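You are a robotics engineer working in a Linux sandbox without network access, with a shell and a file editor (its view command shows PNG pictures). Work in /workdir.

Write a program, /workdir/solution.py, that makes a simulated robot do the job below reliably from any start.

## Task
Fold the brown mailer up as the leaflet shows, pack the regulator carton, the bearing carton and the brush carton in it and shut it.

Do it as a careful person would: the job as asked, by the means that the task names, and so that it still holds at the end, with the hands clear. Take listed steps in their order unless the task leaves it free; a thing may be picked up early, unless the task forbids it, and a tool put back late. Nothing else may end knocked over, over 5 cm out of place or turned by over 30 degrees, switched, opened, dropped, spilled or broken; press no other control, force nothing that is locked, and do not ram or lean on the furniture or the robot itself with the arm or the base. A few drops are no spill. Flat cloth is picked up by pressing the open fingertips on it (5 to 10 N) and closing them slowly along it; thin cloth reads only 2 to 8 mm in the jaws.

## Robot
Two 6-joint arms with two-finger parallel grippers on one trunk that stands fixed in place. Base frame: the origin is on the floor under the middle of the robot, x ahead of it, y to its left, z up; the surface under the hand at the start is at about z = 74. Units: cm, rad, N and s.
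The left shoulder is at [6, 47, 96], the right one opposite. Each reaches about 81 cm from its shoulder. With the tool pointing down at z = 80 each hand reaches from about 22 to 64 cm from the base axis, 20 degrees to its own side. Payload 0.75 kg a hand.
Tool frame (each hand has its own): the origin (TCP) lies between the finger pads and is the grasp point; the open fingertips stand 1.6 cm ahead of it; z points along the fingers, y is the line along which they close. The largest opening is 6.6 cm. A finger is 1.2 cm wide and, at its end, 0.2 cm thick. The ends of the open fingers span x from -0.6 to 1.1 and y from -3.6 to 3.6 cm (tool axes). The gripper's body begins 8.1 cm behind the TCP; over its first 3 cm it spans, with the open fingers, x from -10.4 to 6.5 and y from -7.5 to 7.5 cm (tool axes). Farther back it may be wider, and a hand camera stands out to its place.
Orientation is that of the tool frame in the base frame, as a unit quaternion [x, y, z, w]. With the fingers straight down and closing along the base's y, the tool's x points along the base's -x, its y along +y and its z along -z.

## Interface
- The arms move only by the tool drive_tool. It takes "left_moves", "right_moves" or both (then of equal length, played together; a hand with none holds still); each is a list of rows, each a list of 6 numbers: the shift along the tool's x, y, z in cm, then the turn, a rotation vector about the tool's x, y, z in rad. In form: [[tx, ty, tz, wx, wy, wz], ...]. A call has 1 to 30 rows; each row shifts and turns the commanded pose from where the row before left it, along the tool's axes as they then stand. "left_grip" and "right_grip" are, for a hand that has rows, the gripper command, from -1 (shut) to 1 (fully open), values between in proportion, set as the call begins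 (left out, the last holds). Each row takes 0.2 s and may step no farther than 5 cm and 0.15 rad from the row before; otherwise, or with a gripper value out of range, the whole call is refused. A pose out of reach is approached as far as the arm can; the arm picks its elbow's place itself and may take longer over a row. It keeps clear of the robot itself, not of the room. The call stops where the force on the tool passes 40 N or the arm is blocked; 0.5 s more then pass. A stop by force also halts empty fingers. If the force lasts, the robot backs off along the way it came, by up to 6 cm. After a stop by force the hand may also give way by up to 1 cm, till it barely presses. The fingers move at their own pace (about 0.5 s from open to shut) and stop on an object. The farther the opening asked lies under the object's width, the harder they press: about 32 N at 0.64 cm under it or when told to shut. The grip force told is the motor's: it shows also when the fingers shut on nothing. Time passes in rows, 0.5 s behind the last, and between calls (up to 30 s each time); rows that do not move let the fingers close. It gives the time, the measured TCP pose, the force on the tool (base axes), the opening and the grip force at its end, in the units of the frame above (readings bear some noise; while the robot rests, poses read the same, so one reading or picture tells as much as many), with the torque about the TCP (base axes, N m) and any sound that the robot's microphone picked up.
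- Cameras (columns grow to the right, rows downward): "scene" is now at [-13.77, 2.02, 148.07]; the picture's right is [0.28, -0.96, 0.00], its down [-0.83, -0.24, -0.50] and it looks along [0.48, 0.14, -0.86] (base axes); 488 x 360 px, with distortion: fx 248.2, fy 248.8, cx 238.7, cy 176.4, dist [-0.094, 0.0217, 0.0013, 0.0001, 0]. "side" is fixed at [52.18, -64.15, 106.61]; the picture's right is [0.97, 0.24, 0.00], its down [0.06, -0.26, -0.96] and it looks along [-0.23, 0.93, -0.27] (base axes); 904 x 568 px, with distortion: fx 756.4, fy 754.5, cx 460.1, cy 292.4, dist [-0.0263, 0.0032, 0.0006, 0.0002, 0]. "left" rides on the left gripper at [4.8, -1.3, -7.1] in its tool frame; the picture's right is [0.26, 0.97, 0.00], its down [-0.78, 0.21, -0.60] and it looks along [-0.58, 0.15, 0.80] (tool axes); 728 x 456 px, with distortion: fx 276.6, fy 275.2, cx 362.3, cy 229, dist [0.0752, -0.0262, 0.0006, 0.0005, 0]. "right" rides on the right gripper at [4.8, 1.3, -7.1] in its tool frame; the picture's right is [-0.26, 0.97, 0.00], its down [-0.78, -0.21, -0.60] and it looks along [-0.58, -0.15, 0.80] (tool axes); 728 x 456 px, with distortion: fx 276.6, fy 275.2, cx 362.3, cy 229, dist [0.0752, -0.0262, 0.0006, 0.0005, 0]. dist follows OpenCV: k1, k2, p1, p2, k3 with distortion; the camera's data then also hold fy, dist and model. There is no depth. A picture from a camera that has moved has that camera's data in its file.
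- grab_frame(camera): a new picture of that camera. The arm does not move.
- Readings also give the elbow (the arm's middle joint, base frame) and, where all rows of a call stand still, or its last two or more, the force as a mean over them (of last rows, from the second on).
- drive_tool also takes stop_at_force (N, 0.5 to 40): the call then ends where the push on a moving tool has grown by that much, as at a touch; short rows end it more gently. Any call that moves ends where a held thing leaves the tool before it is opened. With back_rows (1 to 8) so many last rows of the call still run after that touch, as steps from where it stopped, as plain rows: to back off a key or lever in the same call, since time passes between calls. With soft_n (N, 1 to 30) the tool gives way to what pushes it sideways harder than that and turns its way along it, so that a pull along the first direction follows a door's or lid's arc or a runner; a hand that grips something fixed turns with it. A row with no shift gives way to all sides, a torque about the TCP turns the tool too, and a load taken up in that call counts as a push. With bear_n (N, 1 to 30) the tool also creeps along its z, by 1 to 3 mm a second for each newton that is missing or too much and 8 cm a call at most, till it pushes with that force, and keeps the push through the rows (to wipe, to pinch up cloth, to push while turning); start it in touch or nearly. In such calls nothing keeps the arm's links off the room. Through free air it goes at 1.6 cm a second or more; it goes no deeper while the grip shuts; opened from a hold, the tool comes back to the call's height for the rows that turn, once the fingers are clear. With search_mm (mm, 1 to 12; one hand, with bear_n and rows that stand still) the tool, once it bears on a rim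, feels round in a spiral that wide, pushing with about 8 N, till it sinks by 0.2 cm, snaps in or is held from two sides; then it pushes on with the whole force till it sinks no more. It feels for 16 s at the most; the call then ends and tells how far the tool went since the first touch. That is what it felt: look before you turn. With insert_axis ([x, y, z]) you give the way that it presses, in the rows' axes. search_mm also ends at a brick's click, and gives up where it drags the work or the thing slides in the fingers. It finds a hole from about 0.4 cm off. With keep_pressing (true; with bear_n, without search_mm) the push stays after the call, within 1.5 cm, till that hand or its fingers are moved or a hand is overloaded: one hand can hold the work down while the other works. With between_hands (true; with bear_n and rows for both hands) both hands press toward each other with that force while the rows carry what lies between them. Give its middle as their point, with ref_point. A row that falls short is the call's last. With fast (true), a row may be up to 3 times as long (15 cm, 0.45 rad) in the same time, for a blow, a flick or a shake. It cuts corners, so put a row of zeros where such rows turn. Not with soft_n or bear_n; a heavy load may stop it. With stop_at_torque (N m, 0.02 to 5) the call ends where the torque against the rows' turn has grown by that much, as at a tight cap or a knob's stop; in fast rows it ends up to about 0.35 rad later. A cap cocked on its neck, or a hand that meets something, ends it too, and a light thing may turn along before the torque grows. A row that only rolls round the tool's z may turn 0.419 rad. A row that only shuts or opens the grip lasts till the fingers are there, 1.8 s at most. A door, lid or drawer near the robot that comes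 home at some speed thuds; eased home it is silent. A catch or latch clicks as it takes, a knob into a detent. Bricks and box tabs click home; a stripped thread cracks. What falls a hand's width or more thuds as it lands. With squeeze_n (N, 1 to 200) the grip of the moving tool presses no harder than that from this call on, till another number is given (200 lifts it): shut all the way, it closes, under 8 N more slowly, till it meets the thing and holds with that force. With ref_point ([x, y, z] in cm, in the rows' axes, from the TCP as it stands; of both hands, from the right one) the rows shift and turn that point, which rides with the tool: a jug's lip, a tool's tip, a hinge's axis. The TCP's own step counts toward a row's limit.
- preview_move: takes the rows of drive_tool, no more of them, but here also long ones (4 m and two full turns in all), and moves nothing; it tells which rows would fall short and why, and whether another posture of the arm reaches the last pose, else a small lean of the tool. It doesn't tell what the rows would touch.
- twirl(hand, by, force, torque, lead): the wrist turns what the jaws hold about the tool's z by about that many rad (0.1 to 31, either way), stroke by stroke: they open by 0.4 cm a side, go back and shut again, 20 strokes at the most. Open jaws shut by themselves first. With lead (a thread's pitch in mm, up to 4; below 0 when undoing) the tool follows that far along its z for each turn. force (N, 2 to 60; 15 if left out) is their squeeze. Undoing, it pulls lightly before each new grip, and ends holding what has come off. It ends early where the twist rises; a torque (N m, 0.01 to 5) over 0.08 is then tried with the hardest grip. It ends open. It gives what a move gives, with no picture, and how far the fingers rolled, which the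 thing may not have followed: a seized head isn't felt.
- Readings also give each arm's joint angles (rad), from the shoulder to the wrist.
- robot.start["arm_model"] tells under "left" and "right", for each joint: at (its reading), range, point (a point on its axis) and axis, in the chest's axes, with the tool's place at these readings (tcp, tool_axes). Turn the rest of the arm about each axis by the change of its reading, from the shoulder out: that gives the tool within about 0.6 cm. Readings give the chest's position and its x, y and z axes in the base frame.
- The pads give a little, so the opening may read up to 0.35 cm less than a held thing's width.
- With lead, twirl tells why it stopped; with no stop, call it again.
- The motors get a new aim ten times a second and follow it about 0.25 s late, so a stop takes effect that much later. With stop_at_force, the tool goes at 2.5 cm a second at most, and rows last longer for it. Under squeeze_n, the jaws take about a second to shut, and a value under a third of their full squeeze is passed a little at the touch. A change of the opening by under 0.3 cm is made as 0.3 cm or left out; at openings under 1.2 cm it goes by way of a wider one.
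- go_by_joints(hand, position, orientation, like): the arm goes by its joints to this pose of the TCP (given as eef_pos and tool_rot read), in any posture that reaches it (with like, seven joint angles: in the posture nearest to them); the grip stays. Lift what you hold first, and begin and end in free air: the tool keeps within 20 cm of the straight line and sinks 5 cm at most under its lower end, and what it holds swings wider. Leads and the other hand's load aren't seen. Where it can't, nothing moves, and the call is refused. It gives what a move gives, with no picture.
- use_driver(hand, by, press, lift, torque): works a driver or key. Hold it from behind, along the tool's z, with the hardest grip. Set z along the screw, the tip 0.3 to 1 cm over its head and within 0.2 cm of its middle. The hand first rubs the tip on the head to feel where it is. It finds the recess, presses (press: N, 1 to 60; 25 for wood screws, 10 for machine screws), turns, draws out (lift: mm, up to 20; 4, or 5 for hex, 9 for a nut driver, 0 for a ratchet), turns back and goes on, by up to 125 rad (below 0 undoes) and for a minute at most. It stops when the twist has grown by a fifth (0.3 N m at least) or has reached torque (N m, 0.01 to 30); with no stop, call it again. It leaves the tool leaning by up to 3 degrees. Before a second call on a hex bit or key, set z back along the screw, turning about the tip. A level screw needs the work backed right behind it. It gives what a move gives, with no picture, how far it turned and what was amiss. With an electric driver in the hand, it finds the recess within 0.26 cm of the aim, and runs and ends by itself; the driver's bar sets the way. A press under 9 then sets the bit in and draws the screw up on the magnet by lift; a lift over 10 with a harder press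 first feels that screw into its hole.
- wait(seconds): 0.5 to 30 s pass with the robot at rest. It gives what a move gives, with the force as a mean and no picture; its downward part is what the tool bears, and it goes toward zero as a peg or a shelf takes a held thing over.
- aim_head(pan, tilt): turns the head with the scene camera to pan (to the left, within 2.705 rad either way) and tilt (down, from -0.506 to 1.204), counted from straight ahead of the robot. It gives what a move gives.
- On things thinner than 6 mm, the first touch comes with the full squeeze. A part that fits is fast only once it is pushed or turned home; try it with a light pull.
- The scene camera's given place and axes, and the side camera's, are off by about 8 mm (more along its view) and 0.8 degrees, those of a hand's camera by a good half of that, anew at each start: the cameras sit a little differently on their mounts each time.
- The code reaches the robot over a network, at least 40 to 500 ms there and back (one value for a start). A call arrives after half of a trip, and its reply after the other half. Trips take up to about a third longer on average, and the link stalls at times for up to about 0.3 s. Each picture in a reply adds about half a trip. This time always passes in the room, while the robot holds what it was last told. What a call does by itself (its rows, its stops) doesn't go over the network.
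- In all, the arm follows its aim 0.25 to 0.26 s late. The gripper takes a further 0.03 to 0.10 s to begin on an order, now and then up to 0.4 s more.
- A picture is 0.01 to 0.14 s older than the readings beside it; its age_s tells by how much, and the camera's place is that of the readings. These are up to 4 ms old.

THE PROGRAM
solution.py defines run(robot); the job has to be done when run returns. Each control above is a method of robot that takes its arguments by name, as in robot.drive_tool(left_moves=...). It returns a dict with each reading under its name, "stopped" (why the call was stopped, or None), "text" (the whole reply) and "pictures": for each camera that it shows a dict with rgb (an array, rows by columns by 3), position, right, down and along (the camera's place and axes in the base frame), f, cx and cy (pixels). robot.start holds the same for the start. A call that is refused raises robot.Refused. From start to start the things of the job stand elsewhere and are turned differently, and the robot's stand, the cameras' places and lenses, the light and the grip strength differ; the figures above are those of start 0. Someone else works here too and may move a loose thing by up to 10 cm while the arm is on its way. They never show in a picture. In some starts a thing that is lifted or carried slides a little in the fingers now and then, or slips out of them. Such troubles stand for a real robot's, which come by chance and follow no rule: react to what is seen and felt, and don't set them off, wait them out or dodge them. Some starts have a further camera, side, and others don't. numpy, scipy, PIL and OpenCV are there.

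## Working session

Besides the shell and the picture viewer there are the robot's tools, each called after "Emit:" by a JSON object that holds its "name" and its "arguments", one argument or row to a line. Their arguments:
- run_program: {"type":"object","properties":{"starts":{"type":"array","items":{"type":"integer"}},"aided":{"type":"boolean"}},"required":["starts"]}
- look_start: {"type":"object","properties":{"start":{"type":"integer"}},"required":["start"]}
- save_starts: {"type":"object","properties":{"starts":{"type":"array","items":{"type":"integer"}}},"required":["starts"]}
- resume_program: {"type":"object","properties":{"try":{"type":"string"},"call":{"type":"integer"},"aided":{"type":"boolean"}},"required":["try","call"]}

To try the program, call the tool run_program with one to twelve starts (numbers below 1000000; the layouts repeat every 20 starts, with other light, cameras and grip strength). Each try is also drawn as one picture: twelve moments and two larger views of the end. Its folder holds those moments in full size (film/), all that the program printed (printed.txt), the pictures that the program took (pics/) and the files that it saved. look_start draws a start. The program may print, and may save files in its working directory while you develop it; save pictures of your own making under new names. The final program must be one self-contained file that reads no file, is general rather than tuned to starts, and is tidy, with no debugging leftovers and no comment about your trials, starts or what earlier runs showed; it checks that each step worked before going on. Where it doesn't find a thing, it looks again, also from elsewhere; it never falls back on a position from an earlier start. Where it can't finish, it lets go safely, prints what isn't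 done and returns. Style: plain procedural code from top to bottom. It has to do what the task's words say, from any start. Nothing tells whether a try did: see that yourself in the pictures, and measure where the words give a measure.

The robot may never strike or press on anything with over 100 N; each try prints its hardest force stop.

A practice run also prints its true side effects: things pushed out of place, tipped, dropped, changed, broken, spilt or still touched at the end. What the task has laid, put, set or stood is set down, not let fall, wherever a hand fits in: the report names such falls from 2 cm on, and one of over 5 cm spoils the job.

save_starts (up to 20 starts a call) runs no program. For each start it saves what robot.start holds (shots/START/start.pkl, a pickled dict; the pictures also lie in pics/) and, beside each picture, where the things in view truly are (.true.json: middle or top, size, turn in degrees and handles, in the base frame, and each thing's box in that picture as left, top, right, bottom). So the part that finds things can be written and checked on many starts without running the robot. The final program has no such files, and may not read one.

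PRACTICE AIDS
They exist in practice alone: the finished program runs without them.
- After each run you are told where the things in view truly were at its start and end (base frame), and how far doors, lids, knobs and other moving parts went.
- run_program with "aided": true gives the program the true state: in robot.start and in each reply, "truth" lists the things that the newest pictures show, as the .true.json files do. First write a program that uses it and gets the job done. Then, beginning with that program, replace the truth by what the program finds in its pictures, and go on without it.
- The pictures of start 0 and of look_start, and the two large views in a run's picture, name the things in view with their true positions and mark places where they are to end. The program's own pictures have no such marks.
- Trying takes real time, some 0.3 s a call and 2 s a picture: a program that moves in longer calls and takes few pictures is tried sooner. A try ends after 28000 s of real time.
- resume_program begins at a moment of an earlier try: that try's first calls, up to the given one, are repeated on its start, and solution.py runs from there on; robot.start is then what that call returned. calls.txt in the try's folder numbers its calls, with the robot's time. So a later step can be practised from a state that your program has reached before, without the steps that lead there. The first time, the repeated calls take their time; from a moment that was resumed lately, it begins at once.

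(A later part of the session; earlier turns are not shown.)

```bash
cd /workdir; sed -n 520,1010p mailer.py
```

```text
def silhouette(project, place, angles, shape):
    mask = np.zeros(shape, np.uint8)
    for name in PANELS:
        cv2.fillPoly(mask, [(project(rim_points(name, place, angles)) * 4).round().astype(np.int32)], 1, shift=2)
    return mask


def misfit(pic, project, place, angles):
    """The share of the mailer's expected silhouette that the picture contradicts."""
    mask = silhouette(project, place, angles, pic['card'].shape)
    margin = 8 if pic['camera'] in SIDE else 4
    narrow, wide = np.ones((margin + 1,) * 2), np.ones((6 * margin + 1,) * 2)
    inside, around = cv2.erode(mask, narrow) > 0, cv2.dilate(mask, wide) > cv2.dilate(mask, narrow)
    return (pic['bench'][inside].sum() + pic['card'][around].sum()) / (pic['card'][inside].sum() + 1)


def outline(project, eye, place, angles, shape, skip):
    """The points on the mailer's silhouette: their panels, places in the blank, pixels and normals."""
    parts = []
    for name, (points, along, use) in RIMS.items():
        R, t = placed(name, place, angles)
        out, to_eye = np.cross(along, UP), (eye - t) @ R - points
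        points = points + np.outer(MID_CARD * np.sign(to_eye[:, 2]) * ((to_eye * out).sum(1) < 0), UP)
        pixels, ahead, beyond = [project((points + 0.1 * d) @ R.T + t) for d in (0, along, out)]
        normals = (ahead - pixels)[:, ::-1] * (1, -1)
        normals /= np.linalg.norm(normals, axis=1)[:, None] + 1e-9
        normals *= np.sign(((beyond - pixels) * normals).sum(1))[:, None]
        if name not in skip:
            parts.append((np.full(use.sum(), name), points[use], pixels[use], normals[use]))
    names, points, pixels, normals = [np.concatenate(column) for column in zip(*parts)]
    mask = silhouette(project, place, angles, shape)
    free = ((sample(mask, pixels + 3 * normals, 1) < 0.3) & (sample(mask, pixels + 6 * normals, 1) < 0.3)
            & (sample(mask, pixels - 3 * normals) > 0.7))
    return names[free], points[free], pixels[free], normals[free]


def find_edges(pic, pixels, normals, reach):
    """Where card meets bench along each normal: whether it does, and how many pixels off."""
    offsets = np.arange(-reach - 3, reach + 3.1, 0.5)
    lines = pixels[:, None] + normals[:, None] * offsets[:, None]
    offsets, level = offsets[6:-6], sample(pic['edge'], lines)
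    fitting = (sample(pic['card'], lines) > 0.5)[:, :-12] & (sample(pic['bench'], lines) > 0.5)[:, 12:]
    drop = level[:, 4:-8] - level[:, 8:-4]
    i, j = np.arange(len(drop)), (drop * fitting * (1 - 0.4 * abs(offsets) / reach)).argmax(1)
    good = fitting[i, j] & (drop[i, j] > 5) & (j > 0) & (j < len(offsets) - 1)
    j = np.clip(j, 1, len(offsets) - 2)
    bend = np.minimum(drop[i, j - 1] - 2 * drop[i, j] + drop[i, j + 1], -1e-3)
    return good, offsets[j] + np.clip(0.25 * (drop[i, j - 1] - drop[i, j + 1]) / bend, -1, 1)


def locate(pic, loose, learn, skip):
    """Fit the mailer to a picture, as one step of a Kalman filter, and tell whether it fits.

    loose names the folds to be measured, each with its uncertainty. With learn, the errors of the
    camera and its arm are kept as well.
    """
    on_hand = pic['camera'] in SIDE
    own = np.arange(33)[ERRORS_OF[pic['camera']]]
    start = np.r_[S['place'], S['estimate'][3:], np.zeros(6), [S['angles'][name] for name in loose]]
    wobble = [0.05] * 3 + [0.003 if on_hand else 0.0003] * 3
    prior = np.diag(np.r_[np.zeros(33), wobble, list(loose.values())] ** 2)
    prior[:33, :33] = S['covariance']
    trust = np.linalg.inv(prior)

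    def model(x):
        errors = x[own]
        errors[-6:] += x[33:39]
        return *lens(pic, errors), x[:3], {**S['angles'], **dict(zip(loose, x[39:]))}

    def pixels_of(x, names, points):
        project, _, place, angles = model(x)
        world = np.zeros_like(points)
        for name in set(names):
            R, t = placed(name, place, angles)
            world[names == name] = points[names == name] @ R.T + t
        return project(world)

    x = start.copy()
    for reach in (36, 28, 20, 12, 8, 5, 3, 3) if on_hand else (8, 6, 4, 3, 2, 2):
        rim = outline(*model(x), pic['card'].shape, skip)
        good, miss = find_edges(pic, *rim[2:], reach)
        if good.sum() < 12:
            return False
        names, points, pixels, normals, miss = [column[good] for column in (*rim, miss)]
        slopes = np.zeros((len(points), len(x)))
        for i in (0, 1, 2, *own, *range(33, len(x))):
            slopes[:, i] = ((pixels_of(x + 1e-4 * np.eye(len(x))[i], names, points) - pixels) * normals).sum(1) / 1e-4
        change, scale = np.zeros(len(x)), max(0.8, reach / 5)
        for leeway in (3, 2, 1, 1, 1, 1):
            weights = 0.3 / scale ** 2 / (1 + ((miss - slopes @ change) / (scale * leeway)) ** 2)
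            information = slopes.T @ (slopes * weights[:, None]) + trust
            change = np.linalg.solve(information, slopes.T @ (weights * miss) + trust @ (start - x))
        x += change
    project, _, place, angles = model(x)
    if (abs(miss - slopes @ change) < 1.5).sum() < 20 or misfit(pic, project, place, angles) > 0.12:
        return False
    covariance = np.linalg.inv(information)
    S['place'] = place
    for name, spread in zip(loose, np.sqrt(np.diag(covariance))[39:]):
        if spread < loose[name] / 3:
            S['angles'][name] = angles[name]
    if learn:
        S['estimate'], S['covariance'] = x[:33], covariance[:33, :33]
        for h in SIDE:
            S['aim'][h] = S['aim'][h] + x[ERRORS_OF[h]][:6] - S['offset'][h]
            S['offset'][h] = x[ERRORS_OF[h]][:6]
    else:
        S['covariance'][:3, :3] = covariance[:3, :3]
    return True


def reconsider(pic, doubts):
    """Take over any of these other states of the folds that suits the picture clearly better."""
    project, before = lens(pic)[0], S['angles']

    def agreement(angles):
        inside = silhouette(project, S['place'], angles, pic['card'].shape) > 0
        return pic['card'][inside].sum() - pic['bench'][inside].sum()

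    for doubt in doubts:
        if agreement({**S['angles'], **doubt}) > 1.012 * agreement(S['angles']):
            S['angles'] = {**S['angles'], **doubt}
    return S['angles'] is not before


def unsure(shift, yaw):
    """Allow for the mailer having moved."""
    S['covariance'][:3] = 0
    S['covariance'][:, :3] = 0
    S['covariance'][:3, :3] = np.diag(vec(shift, shift, yaw) ** 2)


def find_mailer(pic, span):
    """The score and place of the best match of the mailer, turned by up to span from where it was."""
    view = cv2.copyMakeBorder(plan_view(pic, pic['card']) - plan_view(pic, pic['bench']), *[80] * 4,
                              cv2.BORDER_CONSTANT)
    eye, best = lens(pic)[1], (0, None)

    def project(points):
        on_bench = eye + (points - eye) * (TABLE - eye[2]) / (points[:, 2:] - eye[2])
        return cell_of(on_bench) - cell_of(S['place']) + 80

    for yaw in S['place'][2] + np.radians(np.arange(-span, span, 3)):
        shape = silhouette(project, vec(*S['place'][:2], yaw), S['angles'], (161, 161))
        pattern = (2.0 * shape - cv2.dilate(shape, np.ones((9, 9)))).astype(np.float32)
        score = cv2.matchTemplate(view, pattern, cv2.TM_CCORR) / shape.sum()
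        cell = np.unravel_index(score.argmax(), score.shape)
        if score[cell] > best[0]:
            best = score[cell], vec(*GRID[cell][:2], yaw)
    return best


def chart_bench(pic):
    """How far each cell of the grid lies inside the bench's edge."""
    top = (plan_view(pic, pic['bench'] | pic['card']) > 0.5).astype(np.uint8)
    _, labels, stats, _ = cv2.connectedComponentsWithStats(cv2.morphologyEx(top, cv2.MORPH_OPEN, np.ones((5, 5))))
    cells = np.argwhere(labels == 1 + stats[1:, cv2.CC_STAT_AREA].argmax())[:, ::-1].astype(np.int32)
    bench = cv2.fillConvexPoly(np.zeros_like(top), cv2.convexHull(cells), 1)
    return (cv2.distanceTransform(bench, cv2.DIST_L2, 5) - cv2.distanceTransform(1 - bench, cv2.DIST_L2, 5)) / 2


def chart_things(pic, inland):
    """A height for all else on the bench. Large white things are stands, which rise from their near edge."""
    things = (plan_view(pic, pic['bench'] | pic['card']) < 0.5).astype(np.uint8)
    things = cv2.morphologyEx(things, cv2.MORPH_OPEN, disc(4))
    white = ((plan_view(pic, pic['label']) > 0.5) & (inland > 0)).astype(np.uint8)
    white = cv2.morphologyEx(cv2.morphologyEx(white, cv2.MORPH_CLOSE, disc(3)), cv2.MORPH_OPEN, disc(3))
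    stands, off_foot = np.zeros_like(white), np.ones_like(white)
    for contour in cv2.findContours(white, cv2.RETR_EXTERNAL, cv2.CHAIN_APPROX_SIMPLE)[0]:
        if cv2.contourArea(contour) < 250:
            continue
        hull = cv2.approxPolyDP(cv2.convexHull(contour), 2, True)[:, 0]
        cv2.fillConvexPoly(stands, hull, 1)
        for a, b in zip(hull, np.roll(hull, -1, 0)):
            if unit((b - a)[::-1] * (1, -1)) @ unit(cell_of(pic['position']) - (a + b) / 2) > 0.7:
                cv2.line(off_foot, a.tolist(), b.tolist(), 0)
    tall = cv2.dilate(stands * np.minimum(1.1 * cv2.distanceTransform(off_foot, cv2.DIST_L2, 3), 28), disc(7))
    return np.maximum(2.5 * (things | stands) * (inland > 1.2), tall)


def find_carton(pic, kind, near):
    """The score and place of the best match of a carton and its label, close to near if that is given."""
    project, (length, breadth, height) = lens(pic)[0], CARTONS[kind]
    body, label = [cv2.blur(plan_view(pic, pic[colour], height), (9, 9)) for colour in (kind, 'label')]
    on_paper = cv2.blur(plan_view(pic, pic['label'] | pic['card'], height), (25, 25)) > 0.6
    hint = np.sqrt(np.maximum(body * label, 0)) * ~on_paper
    if near is not None:
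        hint *= np.linalg.norm(GRID[..., :2] - near[:2], axis=-1) < 14
    if hint.max() < 0.08:
        return -1, None
    guess = GRID[np.unravel_index(hint.argmax(), hint.shape)]
    window = project(guess + vec(*product((-7, 7), (-7, 7), (0, height))))
    low, high = np.maximum(window.min(0), 0).astype(int), np.minimum(window.max(0), pic['card'].shape[::-1]).astype(int)
    stride = max(1, int(np.sqrt(np.prod(high - low) / 6000)))
    rows, columns = np.mgrid[low[1]:high[1]:stride, low[0]:high[0]:stride].reshape(2, -1)
    other = np.any([pic[colour] for colour in ('card', *CARTONS) if colour != kind], 0) + 0.05
    as_body = (pic[kind] - 0.3 * pic['label'] - 0.6 * pic['bench'] - other)[rows, columns]
    as_label = (pic['label'] - 0.3 * pic[kind] - 1.0 * pic['bench'] - other)[rows, columns]
    pixels = np.c_[columns, rows]
    sticker = vec(*product((-0.45 * length, 0.45 * length), (-0.18 * breadth, 0.41 * breadth), (height,)))

    def hull_of(points):
        return cv2.convexHull(project(points).astype(np.float32))[:, 0]

    def covered(points):
        hull = hull_of(points)
        sides = np.roll(hull, -1, 0) - hull
        normals = sides[:, ::-1] * (1, -1) / (np.linalg.norm(sides, axis=1)[:, None] + 1e-6)
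        return np.clip(0.5 - (pixels @ normals.T - (hull * normals).sum(1)).max(1) / (1.5 * stride), 0, 1)

    def cost(spot):
        label = sticker @ rz(spot[2]).T + vec(*spot[:2], TABLE)
        return (as_body - as_label) @ covered(label) - as_body @ covered(cuboid(kind, spot))

    shifts = np.linspace(-3, 3, 5)
    seeds = sorted(vec(*guess[:2], 0) + vec(*product(shifts, shifts, np.arange(12) * np.pi / 6)), key=cost)[:4]
    if near is not None:
        seeds += [near, near + UP * np.pi]
    simplex = np.vstack([np.zeros(3), np.diag([1, 1, 0.3])])
    fits = [minimize(cost, seed, method='Nelder-Mead',
                     options={'initial_simplex': seed + simplex, 'xatol': 0.02, 'fatol': 0.5}) for seed in seeds]
    best = min(fits, key=lambda fit: fit.fun)
    return -best.fun * stride ** 2 / (cv2.contourArea(hull_of(cuboid(kind, best.x))) + 1), best.x


# ---------------------------------------------------------------- keeping clear

# The gripper from its fingertips, in the tool's axes: its corners, and balls (x, y, z, radius) that cover it.
CORNERS = vec(*[(x, y * k, z) for k in (-1, 1) for x, y, z in (
    (3.5, 7.5, -9.6), (-3.5, 7.5, -9.6), (3.5, 7.5, -12), (-3.5, 7.5, -12), (6.5, 2.8, -9.6), (6.5, 2.8, -11.6),
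    (-8, 2.7, -10.9), (-12, 2.7, -10.9), (-12, 2.7, -15.6), (3, 4, -5.3), (-2.6, 4, -5.3))])
BALLS = vec((0, -3.3, -2.5, 2), (0, 3.3, -2.5, 2), (0, -3.1, -6.5, 3), (0, 3.1, -6.5, 3), (0, -4.5, -11, 3.6),
            (0, 0, -11, 3.6), (0, 4.5, -11, 3.6), (4.1, 0, -10.6, 2.6), (-6, 0, -13, 3.3), (-9.3, 0, -13.3, 3.6),
            (0, 0, -16, 3.6), (0, 0, -21.6, 3.6))
BEAM_X, BEAM_Z = 17.7, 83.3  # the upper front edge of the robot's own beam
SQUARE = rz(-np.pi / 2)  # the axes of a mailer that faces the robot


def parked(h):
    return vec(30, -33 * SIDE[h], 96), SQUARE @ tool(h, 0, 5, 100)


def headroom(pose):
    """How far the gripper stays off the things on the bench and the robot's beam."""
    points = CORNERS @ pose[1].T + pose[0]
    off_beam = np.hypot(np.maximum(points[:, 0] - BEAM_X, 0), np.maximum(points[:, 2] - BEAM_Z, 0)) - 0.9
    return min((points[:, 2] - TABLE - value_at(points, S['heights'])).min(), off_beam.min())


def raised_panels(place=None, angles=None):
    """A search tree of the points of the mailer that stand off the bench."""
    place, angles = (S['place'], S['angles']) if place is None else (place, angles)
    rims = [rim_points(name, place, angles) for name in PANELS]
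    points = np.vstack(rims + [(rim + rim.mean(0)) / 2 for rim in rims])
    return cKDTree(np.vstack([points[points[:, 2] > TABLE + 1], np.zeros(3)]))


def gap(h, pose, panels, load=0):
    """How far the gripper, the forearm and a load of that radius stay off the mailer."""
    q = joints_for(h, pose)
    if q is None:
        return -9
    elbow, wrist = links(h, q)[:2]
    centres = np.vstack([BALLS[:, :3] @ pose[1].T + pose[0], np.linspace(wrist, elbow, 9)[1:], pose[0] + UP * load / 2])
    return (panels.query(centres)[0] - np.r_[BALLS[:, 3], [3.4] * 8, load]).min()


def travel(h, goal, jaws=None, load=0):
    """Go to a pose by the first of a few routes that is clear, or else by the clearest."""
    def high(pose, z):
        return vec(*pose[0][:2], max(pose[0][2], z)), pose[1]

    start, panels, best = aim(h)[:2], raised_panels(), (-99, [goal])
    midway = shoulder(h) + unit((start[0] + goal[0] - 2 * shoulder(h)) * (1, 1, 0)) * 42 - 6 * UP, parked(h)[1]
    for stops in ([], [high(start, 88), high(goal, 88)], [midway], [high(start, 90), parked(h)]):
        if all(reaches(h, stop, 0.5) for stop in stops):
            qs = [S['aim'][h]] + [solve(h, stop) for stop in stops + [goal]]
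            path = [pose for a, b in zip(qs, qs[1:]) for pose in swing(h, a, b, 0.09)]
            worst = min(min(headroom(pose), gap(h, pose, panels, load),
                            pose[0][2] - TABLE - value_at(pose[0][None], S['heights'])[0] - load / 3) for pose in path)
            if worst > best[0] + 0.2:
                best = worst, path
            if worst > 0.8:
                break
    return move(h, best[1] + [goal[:2]], jaws, step=4.0, free=True)


def park(h):
    if np.linalg.norm(tip(h)[0] - parked(h)[0]) > 4:
        travel(h, parked(h), OPEN)


# ---------------------------------------------------------------- looking

# Places for the mailer: where the left hand reaches its flat tuck flap, where the lid can be raised by
# that flap, where both hands reach all round it, and where both reach into the tray.
HANDY, NEAR = vec(27, 10, -1.2), vec(30, 18, -np.pi / 2)
FOLDING, PACKING = vec(38.5, 7, -np.pi / 2), vec(32.5, 2, -np.pi / 2)


def sight(camera, loose=None, doubts=(), learn=False, skip=()):
    """Take a picture and find the mailer in it, close to where it is thought to be."""
    pic = shoot(camera)
    found = locate(pic, loose or {}, learn, skip)
    return locate(pic, loose or {}, learn, skip) if reconsider(pic, doubts) else found


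def search(loose=None, doubts=(), span=45, learn=False):
    """Find the mailer wherever it lies with the head's camera, turning the head if need be."""
    pan, tilt = S['robot'].start['head pan, tilt']
    for shift in (0, 0.4, -0.4):
        if shift:
            S['robot'].aim_head(pan=pan + shift, tilt=tilt)
        pic = shoot('scene')
        score, place = find_mailer(pic, span)
        if score > 0.25:
            S['place'] = place
            unsure(1, 0.06)
            reconsider(pic, doubts)
            locate(pic, loose or {}, learn, ())
            return pic
    raise Stuck('the mailer is not to be seen')


def watch_pose(h):
    return at(vec(SIDE[h] * 21, -2.5, 15), tool(h, 0, 28, 90))


def glance(h, loose=None, doubts=(), pose=None):
    """Measure the mailer with a hand's camera from beside it. If it is not there, search and look again."""
    for attempt in (1, 2, 3):
        goto(h, at(*pose) if pose else watch_pose(h), OPEN)
        unsure(0.6, 0.04)
        if sight(h, {name: spread * attempt for name, spread in (loose or {}).items()}, doubts, learn=True):
            break
        before = S['place']
        search(loose, doubts)
        if is_at(before):
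            S['place'] = before
    S['place_for'][h] = S['place']


def is_at(place):
    return np.linalg.norm((S['place'] - place) * (1, 1, 15)) < 2


def inland(u, v, place):
    """How far a point of the mailer would lie inside the bench's edge."""
    return value_at((rz(place[2]) @ vec(u, v, 0) + place)[None], S['inland'])[0]


def survey():
    """Find the blank, calibrate both arms on it, chart the bench and choose where to work."""
    for h in sorted(SIDE, key=lambda h: tip(h)[0][1] * SIDE[h]):
        goto(h, parked(h), OPEN)
    pic = search(span=180, learn=True)
    x, y, _ = at(5 * V, np.eye(3))[0]
    for h, s in SIDE.items():
        centre = vec(np.clip(x, 33, 38), -s * np.clip(-s * y, -8, 22), TABLE)
        for u, v, distance, *attitude in ((8, 0, 21, 0, 5, 0), (2, 6, 22, 15, 42, 25), (2, -3, 24, -5, 57, 80),
                                          (13, 0, 18, 0, 12, 90), (9, -2, 15, -10, 8, 150)):
            R = SQUARE @ tool(h, *attitude)
            pose = centre + SQUARE @ vec(s * u, v, 0) - distance * R[:, 2], R
            if reaches(h, pose):
                goto(h, pose)
                if not sight(h, learn=True):
                    search()
                    sight(h, learn=True)
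        goto(h, parked(h))
    S['inland'] = chart_bench(pic)
    S['things'] = S['heights'] = chart_things(pic, S['inland'])
    for name, first, shift, u, v, margin in (('folding', FOLDING, (1.7, 1.2, 0), 14.8, 0, 6),
                                             ('packing', PACKING, (3.5, -0.3, 0), 3, -5, 5.5)):
        places = np.linspace(first, first + shift, 9)
        S[name] = next((place for place in places if inland(u, v, place) > margin), places[-1])


def spy(camera, kind, near=None):
    """A carton's place in a new picture, with the yaw closest to near's; None if it is not in view."""
    score, spot = find_carton(shoot(camera), kind, near)
    if score < (0.27 if camera in SIDE else 0):
        return None
    period = np.pi / 2 if CARTONS[kind][0] == CARTONS[kind][1] else np.pi
    return spot if near is None else spot + UP * period * round((near[2] - spot[2]) / period)


def seek(kind):
    """Find a carton anywhere on the bench: with the head's camera, else with the hands'."""
    for h in SIDE:
        park(h)
    spot = spy('scene', kind)
    for yaw, h in product((-40, -75), ('right', 'left')):
        if spot is None:
            goto(h, (parked(h)[0] + vec(6, 8 * SIDE[h], 0), SQUARE @ tool(h, yaw, 50, 90)))
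            spot = spy(h, kind)
            goto(h, parked(h))
    if spot is None:
        raise Stuck(f'the {kind} carton is not to be seen')
    S['cartons'][kind] = spot


# ---------------------------------------------------------------- handling the cartons

SLOTS = {'regulator': (-2.2, 0.1, 0.3), 'bearing': (-2.8, -1.5, 2.3), 'brush': (3.1, -0.8, 0.3)}
SKEWS = {'regulator': (0,), 'bearing': (0, -10, 10), 'brush': (0, -12, 12, -22, 22)}
PACKING_V = -1.5  # where the fingers enter the tray, so that the gripper misses the lid


def paint(chart, points, value=1):
    cv2.fillConvexPoly(chart, cv2.convexHull((cell_of(points) * 4).round().astype(np.int32)), value, shift=2)


def chart_cartons(but=None):
    S['heights'] = S['things'].copy()
    for kind, spot in S['cartons'].items():
        if kind != but:
            paint(S['heights'], cuboid(kind, spot), CARTONS[kind][2])


def footprints(kind, spots, ends=0.0, sides=0.0):
    """Points that cover a carton at each of these places, with a margin at its ends and its sides."""
    half = vec(*CARTONS[kind][:2]) / 2 + (ends, sides)
    u, v = (vec(*product(np.linspace(-1, 1, 11), np.linspace(-1, 1, 9))) * half).T
    c, s = np.cos(spots[:, 2:]), np.sin(spots[:, 2:])
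    return np.stack([spots[:, :1] + c * u - s * v, spots[:, 1:2] + s * u + c * v], -1)


def on_bench(kind, spots):
    return (value_at(spots, S['inland']) > 2.8) & (value_at(footprints(kind, spots), S['inland']).min(1) > -1)


def free_spots(kind, banned):
    """All places where a carton and the fingers beside it have room."""
    chart_cartons(but=kind)
    taken = ((S['heights'] > 0.5) | (banned > 0) | (S['inland'] < 0)).astype(np.uint8)
    free = cv2.dilate(taken, disc(int(2 * CARTONS[kind][1]) | 1)) == 0
    spots = vec(*[(x, y, yaw) for x, y, _ in GRID[::2, ::2][free[::2, ::2]] if x < 72
                  for yaw in np.radians(np.arange(-180, 180, 22.5))]).reshape(-1, 3)
    spots = spots[on_bench(kind, spots) & (value_at(footprints(kind, spots, 1.1, 1.1), banned).max(1) < 0.5)]
    return spots[value_at(footprints(kind, spots, 1.2, 2), S['heights']).max(1) < 0.5]


def astride(yaw, lean, mount, tilt=0):
    """Fingers on either side of a carton, the hand leaning along it."""
    along = rz(yaw)[:, 0]
    return turn(along, tilt) @ pointing(UP * cos(lean) + along * sin(lean), along * mount)


def over(pose):
    return lifted(pose, 3, 5)


def workable(h, pose, panels, spare=1.3):
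    return all(reaches(h, p, spare) and headroom(p) > 0.9 and gap(h, p, panels) > 0.8 for p in (pose, over(pose)))


def grasp_pose(job, spot):
    """The hand's pose with the carton at this place."""
    p = vec(*spot[:2], job['height']) + job['along'] * rz(spot[2])[:, 0]
    return p, astride(spot[2], job['lean'], job['mount'], job['tilt'])


def grasps(kind, spot):
    """The ways to take a carton, the most upright and square ones first."""
    chart_cartons(but=kind)
    panels, (length, breadth, _) = raised_panels(), CARTONS[kind]
    ways = product((0, 12, 22, 30, 38, 45), SKEWS[kind], (0, -8, 8), range(0, 360, 90 if length == breadth else 180),
                   (-1, 1), SIDE)
    for lean, skew, tilt, yaw, mount, h in sorted(ways, key=lambda way: way[0] + 2 * abs(way[1]) + 4 * abs(way[2])):
        job = dict(hand=h, lean=lean, mount=mount, tilt=tilt, height=TABLE + 0.65 + 0.5 * sin(lean),
                   along=(SLOTS[kind][1] - PACKING_V) * mount - 0.7 * sin(lean))
        p, R = job['pose'] = grasp_pose(job, spot + UP * np.radians(yaw + skew))
        fingers = p + np.outer((-1, 1), R[:, 1]) * (breadth / 2 + 0.8)
        if workable(h, job['pose'], panels) and value_at(fingers, S['heights']).max() < 1.5:
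            yield job


def plan_shift(kind, spot, banned):
    """A grasp and a place near by where the carton is out of the way and can be fetched again later."""
    spots, jobs, tried = free_spots(kind, banned), [], set()
    obstacles = raised_panels(), raised_panels(S['packing'], TRAY)
    for job in grasps(kind, spot):
        h, lean = job['hand'], job['lean']
        if (h, lean, job['mount']) in tried:
            continue
        tried.add((h, lean, job['mount']))
        to_arm = shoulder(h)[:2] - spots[:, :2]
        far = np.linalg.norm(to_arm, axis=1)
        facing = (to_arm[:, 0] * np.cos(spots[:, 2]) + to_arm[:, 1] * np.sin(spots[:, 2])) / far
        cost = np.linalg.norm(spots[:, :2] - spot[:2], axis=1) + 0.7 * np.maximum(far - 54, 0) + 0.3 * lean - 2 * facing
        order = np.argsort(cost)
```

```bash
cd /workdir; sed -n 1010,1500p mailer.py
```

```text
        order = np.argsort(cost)
        for i in order[(far < 58.5 + 21 * sin(lean) * facing)[order]][:500]:
            if all(workable(h, grasp_pose(job, spots[i]), panels, 2) for panels in obstacles):
                jobs.append(dict(job, goal=spots[i], cost=cost[i]))
                break
    return min(jobs, key=lambda job: job['cost'], default=None)


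def plan_rake(kind, spot):
    """A way to draw a carton 8 cm closer with a fingertip on its top."""
    chart_cartons(but=kind)
    panels = raised_panels()
    for heights, lean, aside, h in product((S['heights'], S['things']), (20, 28, 35, 42, 48),
                                           (0, 15, -15, 30, -30, 45, -45), SIDE):
        yaw = np.arctan2(*(shoulder(h)[:2] - spot[:2])[::-1]) + np.radians(aside)
        pose = vec(*spot[:2], TABLE + CARTONS[kind][2] + 0.5), astride(yaw, lean, -1)
        end = pose[0] + 8 * rz(yaw)[:, 0], astride(yaw, lean - 8, -1)
        lane = spot + np.outer((3, 5.5, 8), rz(yaw)[:, 0])
        if (workable(h, pose, panels, 1.0) and workable(h, end, panels, 1.0) and on_bench(kind, lane).all()
                and value_at(footprints(kind, lane, 0.5, 0.5), heights).max() < 0.5):
            return dict(hand=h, pose=pose, end=end, goal=lane[-1])
    return None


def approach(kind, plan):
    """Bring a hand over a carton and plan anew from its camera's view. None if there is no plan."""
    for _ in range(6):
        spot = S['cartons'][kind]
        job = plan(spot)
        if job is None:
            return None
        h, higher = job['hand'], lifted(job['pose'], 3, 11)
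        chart_cartons()
        park(OTHER[h])
        travel(h, over(job['pose']), OPEN)
        seen = spy(h, kind, spot)
        if seen is None and reaches(h, higher, 0.5):
            move(h, [higher], free=True)
            seen = spy(h, kind, spot)
            move(h, [over(job['pose'])], free=True)
        if seen is None:
            seek(kind)
            continue
        S['cartons'][kind] = seen
        job = plan(seen)
        if (job and job['hand'] == h and np.linalg.norm(over(job['pose'])[0] - tip(h)[0]) < 2.5
                and np.linalg.norm(rotation_between(job['pose'][1], tip(h)[1])) < 0.5):
            return job
    raise Stuck(f'there is no steady view of the {kind} carton')


def holds(h, kind):
    return abs(width(h) - CARTONS[kind][1] + 0.1) < 0.55


def pick(kind, job):
    """Grip a carton and lift it a little; let go and back off if that fails."""
    h, pose = job['hand'], job['pose']
    descend(h, pose, (3.5, 2.0, 0.9, 0), min(OPEN, CARTONS[kind][1] + 2.2))
    if tip(h)[0][2] < pose[0][2] + 0.6:
        move(h, [tip(h)] * 6, SHUT, squeeze_n=25)
        job['height'] = tip(h)[0][2]
        if holds(h, kind) and move(h, [lifted(pose, 4.6)], step=1.2, free=True) and holds(h, kind):
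            S['carrier'] = h
            return True
    move(h, [tip(h)] * 3 + [over(pose)], OPEN, free=True, squeeze_n=200)
    return False


def put(kind, h, pose, way, dip=0):
    """Carry a carton along a way, set it down at a pose, and tell whether it was in the fingers till then.

    A carton that hangs lower at one end by dip is pressed level between loosened fingers.
    """
    arrived = travel(h, way[0], load=CARTONS[kind][0] / 2) and move(h, way, step=2.5, free=True)
    if holds(h, kind):
        if not arrived:
            raise Stuck(f'the way with the {kind} carton is blocked')
        top = way[-1][0][2] - pose[0][2]
        descend(h, pose, [top - 1.2] + [z + dip for z in (3.5, 1.5, 0.6, -0.15) if z + dip < top - 2])
        if dip > 0.3:
            move(h, [aim(h)] * 2, SHUT, squeeze_n=7)
            for force in (6, 10):
                if tip(h)[0][2] > pose[0][2] + 0.1:
                    move(h, [(*pose[:2], -force * UP)], step=0.4)
    done = holds(h, kind)
    if done:
        move(h, [aim(h)[:2]] * 3 + [lifted(pose, 2)], CARTONS[kind][1] + 0.6, step=1)
    S['carrier'] = None
    move(h, [way[-1]], CARTONS[kind][1] + 0.6, free=True, squeeze_n=200)
    return done


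def rake(kind):
    job = approach(kind, lambda spot: plan_rake(kind, spot))
    if job is None:
        raise Stuck(f'the {kind} carton is out of reach')
    h = job['hand']
    descend(h, job['pose'], (3, 1.5, 0.5), SHUT)
    move(h, [(*lifted(pose, -0.3), -7 * UP) for pose in (job['pose'], job['end'])], step=0.8)
    move(h, [lifted(aim(h), 3)], free=True)
    move(h, [lifted(aim(h), 1, 5)], OPEN, free=True)
    seen = spy(h, kind, job['goal'])
    S['cartons'][kind] = job['goal'] if seen is None else seen


def shift_carton(kind, banned):
    """Try to move a carton out of a zone; False if no hand has a way to."""
    job = approach(kind, lambda spot: plan_shift(kind, spot, banned))
    if job and pick(kind, job):
        pose = grasp_pose(job, job['goal'])
        if put(kind, job['hand'], pose, [lifted(pose, 4.6)]):
            S['cartons'][kind] = job['goal']
        else:
            seek(kind)
    return job is not None


def swept_zone():
    """Where the blank will pass on its way to the folding place, and where the hands will work there."""
    def paint_strip(place, us, vs):
        paint(zone, vec(*product(us, vs, (0,))) @ rz(place[2]).T + place)

    zone, start = np.zeros(GRID.shape[:2], np.uint8), S['place']
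    if not tuck_in_reach():
        paint_strip(start, (20, 27), (-5, 3))
        start = HANDY
    stops = S['place'], start, vec(*NEAR[:2], start[2]), NEAR, S['folding']
    for a, b in zip(stops, stops[1:]):
        for place, name in product(np.linspace(a, b, 16), PANELS):
            if a is not NEAR or name not in LID_PANELS:
                paint(zone, rim_points(name, place, {'tuck': 80}))
    paint_strip(S['folding'], (-25.5, 25.5), (-6.5, 6.5))
    paint_strip(S['folding'], (-16.5, 16.5), (-15, 10.5))
    return zone


def clear_bench():
    """Move the cartons that lie where the blank has to go."""
    for kind, size in CARTONS.items():
        seek(kind)
        distance = np.linalg.norm(GRID[..., :2] - S['cartons'][kind][:2] - (0.8, 0), axis=-1)
        S['things'][(distance < np.hypot(*size[:2]) / 2 + 1.8) & (S['things'] < 3)] = 0
    search()
    zone = swept_zone()
    banned = zone.copy()
    for name in PANELS:
        paint(banned, rim_points(name, S['place'], {}))
    for _ in range(9):
        todo = [kind for kind, spot in S['cartons'].items()
                if value_at(footprints(kind, spot[None], 0.7, 0.7), zone).max() > 0.5]
        if not todo:
            chart_cartons()
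            for h in SIDE:
                park(h)
            return
        todo.sort(key=lambda kind: min(np.linalg.norm((S['cartons'][kind] - shoulder(h))[:2]) for h in SIDE))
        if not any(shift_carton(kind, banned) for kind in todo):
            rake(todo[0])
    raise Stuck('the cartons lie in the way of the mailer')


def seen_in_tray(h, kind):
    """How many square centimetres of a carton's colour a hand's camera sees in the tray."""
    pic = shoot(h)
    points = vec(*product(np.arange(-7.5, 7.5, 0.25), np.arange(-5, 5, 0.25), (SLOTS[kind][2] + CARTONS[kind][2],)))
    return sample(pic[kind], lens(pic)[0](points @ rz(S['place'][2]).T + vec(*S['place'][:2], TABLE))).sum() / 16


def pack(kind):
    """Fetch a carton and set it in its slot. The hand comes in upright, whatever its lean at the grasp."""
    u, v, z = SLOTS[kind]
    R = leaning(U, 0, -V)
    for _ in range(7):
        job = approach(kind, lambda spot: next(grasps(kind, spot), None))
        if job is None:
            rake(kind)
        elif pick(kind, job):
            h, lean = job['hand'], job['lean']
            S['place'] = S['place_for'][h]
            low = job['height'] - TABLE - 0.6 * (1 - cos(lean))
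            dip = (CARTONS[kind][0] / 2 + (v - PACKING_V) * job['mount']) * sin(lean) - 1.3 * (1 - cos(lean))
            way = [at(p + (low + dip) * UP, R) for p in (vec(SIDE[h] * 19, -3, 4), vec(SIDE[h] * 16, -3, 8.3),
                                                         vec(SIDE[h] * 3, PACKING_V, 8.3), vec(u, PACKING_V, 7.6))]
            done = put(kind, h, at(vec(u, PACKING_V, z + low), R), way, dip)
            done = seen_in_tray(h, kind) > 2 or done
            move(h, way[::-1], free=True)
            if done:
                del S['cartons'][kind]
                return
            seek(kind)
    raise Stuck(f'the {kind} carton does not stay in the fingers')


# ---------------------------------------------------------------- getting under the flat panels

# For the panels that are pried up: a point of the free edge, the way out from the hinge, the length,
# and where the gripper's bulky side points, and its lean that way.
EDGES = {'tuck': (vec(-2, 29.72, 0), V, 6.21, U, 0), 'front': (vec(-3, -12.55, 0), -V, 6.9, -U, 0),
         'left_inner': (vec(-23.18, -1.2, 0), -U, 6.78, V, 0), 'right_inner': (vec(23.18, -1.2, 0), U, 6.78, V, -12)}
SPARE = 0.25  # how far off a panel's edge a finger comes down
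PRIED = 9  # the angle from which a finger gets under a panel


def straddle(h, panel, spare):
    """Stand one open finger on the bench, spare off a panel's edge, and tip the other one onto the panel.

    The moment on the wrist tells which of them bears. Tells whether they stand on different levels.
    """
    edge, out, _, mount, aside = EDGES[panel]
    R, axis = leaning(out, 4.2, mount, aside), np.cross(out, UP)
    p = edge + spare * out + across(R, out) * OPEN / 2
    descend(h, at(p, R), (3, 1.9, 1.1) if local_tip(h)[2] > 3 else (1.3, 1.1), OPEN)
    move(h, [at(p + 0.2 * UP, R, -4 * UP)], step=0.45)
    press(h, -19 * UP)
    stance = local_pose(h)
    for a in np.arange(0.55, 3.4, 0.55):
        move(h, [at(*swung(stance, stance[0] - across(R, out) * OPEN / 2, axis, a), -19 * UP)])
        if S['reading'][h + '_moment'] @ rz(S['place'][2]) @ axis < -0.33:
            return True
    lift_off(h, 1.2)
    return False


def rock(h, panel, spare):
    """Clamp a flat panel between a finger on it by its hinge and one at its edge, and tip it up.

    The crease then keeps it a little off the bench. The clamp holds only close to the hinge, so
    this gives back a better spare for another try, from the edge that the fingers have felt.
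    """
    edge, out, length, _, _ = EDGES[panel]
    for spare in spare + vec(0, 0.4, 0.8):
        if straddle(h, panel, spare):
            break
    else:
        return spare - 0.8
    move(h, [aim(h)] * 3, SHUT, squeeze_n=16)
    stance, span = local_pose(h), width(h)
    if span > 4.5:
        hinge = stance[0] + out * (span / 2 - length)
        move(h, [at(*swung(stance, hinge, np.cross(out, UP), a), -19 * UP - 3 * out) for a in range(4, 49, 4)])
    S['angles'][panel] = 14 if width(h) > max(4.5, span - 0.5) else 4
    move(h, [aim(h)[:2]] * 2 + [lifted(aim(h), 2.5), at(stance[0] + 6 * UP, stance[1])], OPEN, free=True, squeeze_n=200)
    return spare + (span - OPEN + 0.4 if span > 4.5 else 0.3)


def by_inner_wall(h, v, a, r):
    """A pinch on the inner wall, r from its hinge, with that wall raised by a."""
    out = SIDE[h] * U
    hinge = 16.4 * out + vec(0, v, MID_CARD)
    return swung((hinge + r * out, leaning(out, 90, V)), hinge, np.cross(out, UP), a)


def bend_overhang(h):
    """Bend up an inner wall that juts out over the bench's edge, with one finger under it."""
    s = SIDE[h]
    above, before, level, under = [at(vec(s * u, -3.5, z), leaning(s * U, 62, V))
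                                   for u, z in ((25.5, 9), (24.5, 3), (24, 1.2), (20.4, 1.2))]
    goto(h, above, OPEN)
    move(h, [before], free=True)
    move(h, [level, under], step=1)
    move(h, [at(*by_inner_wall(h, -3.5, 28, 4.4))], step=0.5)
    S['angles'][h + '_inner'] = 14 if pinch(h, aim(h)) else 4
    move(h, [at(*by_inner_wall(h, -3.5, a, 4.4)) for a in (35, 42, 50)])
    move(h, [at(*by_inner_wall(h, -3.5, 40, r)) for r in (4.4, 4.4, 4.4, 10)], OPEN, free=True)


def pry(h, panel):
    """See to it that the front wall or an inner wall stands off the bench."""
    (edge, out, _, mount, aside), spare = EDGES[panel], SPARE
    for _ in range(6):
        glance(h, {'back': 8, 'lid': 3, 'tuck': 10, panel: 12})
        if S['angles'][panel] > PRIED:
            return
        if panel != 'front' and inland(SIDE[h] * 21.6, -3.5, S['place']) < -1.6:
            bend_overhang(h)
        else:
            goto(h, at(edge - 3 * out + 7 * UP, leaning(out, 0, mount, aside)), OPEN)
            spare = rock(h, panel, spare)
    raise Stuck(f'the {panel.replace("_", " ")} wall does not come off the bench')


def scoop(h, panel, hinge, R, depth):
    """Get an open finger under a pried panel, push it upright and pinch it depth below its edge."""
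    _, out, length, _, _ = EDGES[panel]
    first = S['angles'][panel]
    drop = np.clip(length * sin(first) - 0.6, 0.8, 1.6)

    def by_edge(a, spare):
        return at(hinge + out * (length * cos(a) + spare - OPEN / 2) + UP * max(0.6, length * sin(a) - drop), R)

    goto(h, lifted(by_edge(first, 1.0), 6), OPEN)
    descend(h, by_edge(first, 1.0), (2, 0))
    move(h, [by_edge(a, np.interp(a, (50, 76), (-0.5, 0.2))) for a in np.linspace(first, 76, 9)], step=0.7)
    grip = at(hinge + UP * (length - depth), R)
    move(h, [at(hinge + UP * (length - drop - 0.3), R), grip], 2.4, step=0.7)
    if pinch(h, grip, 4):
        return True
    move(h, [tip(h)] * 3 + [lifted(tip(h), 5)], OPEN, free=True)
    return False


# ---------------------------------------------------------------- bringing the blank into place

def hold_down(h, u, v, R, force=32):
    move(h, [at(vec(u, v, 3), R), at(vec(u, v, 1.2), R)], SHUT, free=True)
    move(h, [at(vec(u, v, 0.5), R, -8 * UP)], step=0.4)
    press(h, -force * UP)


def steady(h):
    """Hold the flat blank down at the best of the points that the hand reaches."""
    points = [(14, -3), (14, 3), (6, -3), (6, 3), (0, -3), (3, -10), (-2, -10)]
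    ways = product(points, (15, 25, 32, 38, 44), (0, 20, -20, 40, -40), (90, 60, 120, 30, 0))
    for (u, v), tilt, aside, roll in sorted(ways, key=lambda way: 12 * points.index(way[0]) + way[1] + abs(way[2]) / 4):
        p = at(vec(u, v, 0.3), np.eye(3))[0]
        away = turn(UP, aside) @ unit((p - shoulder(h)) * (1, 1, 0))
        R = pointing(UP * cos(tilt) - away * sin(tilt), away) @ rz(np.radians(roll))
        if (reaches(h, (p, R), 2.5) and headroom((p, R)) > 0.8
                and value_at(p + 2 * vec(U, -U, V, -V), S['heights']).max() < 1):
            goto(h, lifted((p, R), 8.7), SHUT)
            hold_down(h, u, v, rz(S['place'][2]).T @ R, 28)
            return
    raise Stuck('there is no place to hold the blank down')


def haul(h, grip, stops, lift):
    """Slide the mailer through these places by a part that the hand pinches."""
    path = []
    for goal in stops:
        for place in np.linspace(S['place'], goal, 2 + int(abs(goal - S['place'])[2] / 0.15))[1:]:
            S['place'] = place
            path.append(at(grip[0] + lift * UP, grip[1]))
    move(h, path + [at(*grip)] * 3, step=1.2)
    unsure(1.5, 0.1)


def drag(goal, arrived):
    """Move the blank toward a place by its right inner wall, until arrived() says that it will do."""
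    h = 'right'
    for _ in range(4):
        if arrived():
            return
        pry(h, 'right_inner')
        grip = by_inner_wall(h, -1.2, 42, 4.9)
        goto(h, at(*by_inner_wall(h, -1.2, 50, 11)), OPEN)
        move(h, [at(*by_inner_wall(h, -1.2, 42, 8.5))], free=True)
        move(h, [at(*grip)], step=1.2)
        if pinch(h, aim(h)):
            haul(h, grip, [goal], 0.3)
        move(h, [at(*grip)] * 3 + [at(*by_inner_wall(h, -1.2, 45, 11))], OPEN, free=True)
        search({'right_inner': 8})
    if not arrived():
        raise Stuck('the blank does not come to where the hands can fold it')


def tuck_in_reach():
    return all(reaches('left', at(p, leaning(V, 0, U)), 2) for p in (vec(-2, 27, 0), vec(4.3, 27.3, 1)))


def by_tuck(a, u, lean, length=TUCK_V - WALL_V, r=3.1):
    """A pinch on the tuck flap from above, with back wall and lid raised together by a."""
    hinge = vec(u, WALL_V + length * cos(a), MID_CARD + length * sin(a))
    return hinge + r * vec(0, -sin(lean), cos(lean)), turn(U, lean) @ leaning(V, 0, U)


def take_flat_tuck():
    """Pry the tuck flap up and pinch it with the left hand, while the right one holds the blank."""
    before, spare, taken = S['place'], SPARE, False
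    steady('right')
    for _ in range(7):
        glance('left', {'tuck': 12}, pose=(EDGES['tuck'][0] + vec(0, -3, 9), leaning(V, 5, U)))
        if np.linalg.norm(S['place'] - before) > 3:
            break
        if S['angles']['tuck'] < PRIED:
            spare = rock('left', 'tuck', spare)
            continue
        taken = scoop('left', 'tuck', vec(4.3, TUCK_V, MID_CARD), leaning(V, 0, U), 3.7)
        if taken:
            break
    lift_off('right', 6)
    goto('right', parked('right'))
    return taken


def fetch_blank():
    """Draw the blank to the robot by its tuck flap and keep hold of that."""
    h = 'left'
    for _ in range(4):
        drag(HANDY, tuck_in_reach)
        if take_flat_tuck():
            move(h, [at(*by_tuck(15, 4.3, 5))], step=1)
            haul(h, by_tuck(15, 4.3, 5), [vec(*NEAR[:2], S['place'][2]), NEAR], 0)
            if pinches_card(h):
                S['angles'].update(back=8, lid=6, tuck=80)
                return
            S['angles']['tuck'] = 30
            move(h, [tip(h)] * 3 + [lifted(tip(h), 8)], OPEN, free=True)
        goto(h, parked(h), OPEN)
        clear_bench()
    raise Stuck('the tuck flap cannot be taken')


def place_blank():
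    """Raise the back wall by the tuck flap, then slide the blank to the folding place.

    A pull along the lid keeps it straight, so that only the back wall's crease gives.
    """
    h, holder = 'left', 'right'
    sight('scene', {'back': 4, 'lid': 6}, skip=('tuck',))
    goto(holder, at(vec(19, 0, 9), tool(holder, 0, 42)), OPEN)
    sight(holder, {'back': 4, 'lid': 6}, skip=('tuck',))
    hold_down(holder, 13.5, 1.5, tool(holder, 0, 42))
    u, lean = local_tip(h)[0], 5
    for a, new_lean, pull in ([(a, 0, 4) for a in range(26, 104, 11)]
                              + [(114, 9, 4), (125, 20, 4), (105, 8, 3), (85, 10, 2), (75, 18, 2), (66, 24, 0)]):
        length, lean = np.linalg.norm(local_tip(h)[1:] - by_tuck(0, 0, lean, 0)[0][1:]), new_lean
        move(h, [at(*by_tuck(a, u, lean, length), pull * vec(0, cos(a), sin(a)))], step=1.5)
    lift_off(holder, 8)
    goto(holder, (vec(*S['folding'][:2], 91) - (2, 21, 0), SQUARE @ tool(holder, 0, 28, 90)), OPEN)
    if pinches_card(h):
        haul(h, by_tuck(66, u, 26, length), [S['folding']], 0.2)
    move(h, [aim(h)] * 3 + [at(*by_tuck(66, u, 28, length, 8.5))], OPEN, free=True)
    S['angles'].update(back=52, lid=2, tuck=15)
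    goto(h, at(vec(-12, 2, 24), tool(h, 0, 24, 45)))
    loose, doubts = {'back': 8, 'lid': 5, 'tuck': 20}, [{'back': 30}, {'back': 10}]
    if not sight('scene', loose, doubts):
        search(loose, doubts)
    drag(S['folding'], lambda: np.linalg.norm((S['place'] - S['folding']) * (1.5, 1, 20)) < 3)


def pry_panels():
    """Pry up the panels that are needed later, while all around them still lies flat."""
    pry('right', 'right_inner')
    pry('left', 'left_inner')
    pry('left', 'front')


# ---------------------------------------------------------------- front and back walls, ears

# A crease springs back by some 65 degrees, so each wall and ear is folded far past upright.

def on_wall(side, a, r, u, off):
    """A point r up the front (side -1) or back (side 1) wall at angle a, and off outside it."""
    return vec(u, side * (WALL_V + r * cos(a) + off * sin(a)), MID_CARD + r * sin(a) - off * cos(a))


def into_wall(side, a):
    return vec(0, -side * sin(a), cos(a))


def crease(h, side, goal):
    """Press a wall that lies over the base on down to an angle."""
    for force in (14, 22, 28) + (31,) * 10:
        p = local_tip(h)
        a = np.degrees(np.arctan2(p[2] - 0.35, side * p[1] - WALL_V))
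        if a > goal:
            return
        press(h, rz(S['place'][2]) @ into_wall(side, a) * force)
        if np.linalg.norm(local_tip(h) - p) > 1.5:
            return


def overfold_back(goal):
    """Push the lid over to the front from behind, working down it to the back wall."""
    h, first = 'left', S['angles']['back'] - 2

    def way(a, r, tilt, u=-4.5, off=0.6):
        R = tool(h, np.interp(a, (35, 80), (3, 12)), tilt, 90)
        return at(on_wall(1, a, r, u, off), R, into_wall(1, a) * max(0, a - 55) * 0.27 / r)

    behind = on_wall(1, first, 18, 0, 0)[1] + 4
    arc = [(65, 17, 78), (80, 17, 80), (95, 17, 80), (108, 17, 72), (120, 16, 62), (130, 13, 52), (136, 9.5, 40),
           (141, 6.8, 30)]
    goto(h, at(vec(-7, 5, 27), tool(h, 0, 60, 90)), SHUT)
    move(h, [at(vec(-4.5, behind, 26), tool(h, 0, 72, 90)), at(vec(-4.5, behind, 19), tool(h, 0, 76, 90)),
             way(first, 17, 78, off=2.5)], free=True)
    move(h, [way(first, 17, 78)] + [way(*point) for point in arc if point[0] > first], step=2)
    move(h, [way(147, 6.5, 25, off=0.35)], step=0.5)
    crease(h, 1, goal)
    move(h, [tip(h)] + [way(*point) for point in arc[:0:-1]] + [way(72, 17, 78), way(72, 21, 70, -11, 2)],
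         step=2, free=True)
    move(h, [at(vec(-17, 2, 23), tool(h, 0, 50, 90))], free=True)
    S['angles'].update(back=89, left_back_ear=-26, right_back_ear=-26)


def fold_back():
    """Hold the blank down with the right hand from here on, and crease the back wall."""
    glance('right', {'back': 6, 'front': 6})
    goto('right', at(vec(16, 0, 8), tool('right', 10, 38)))
    hold_down('right', 14.8, 0, tool('right', 10, 38))
```

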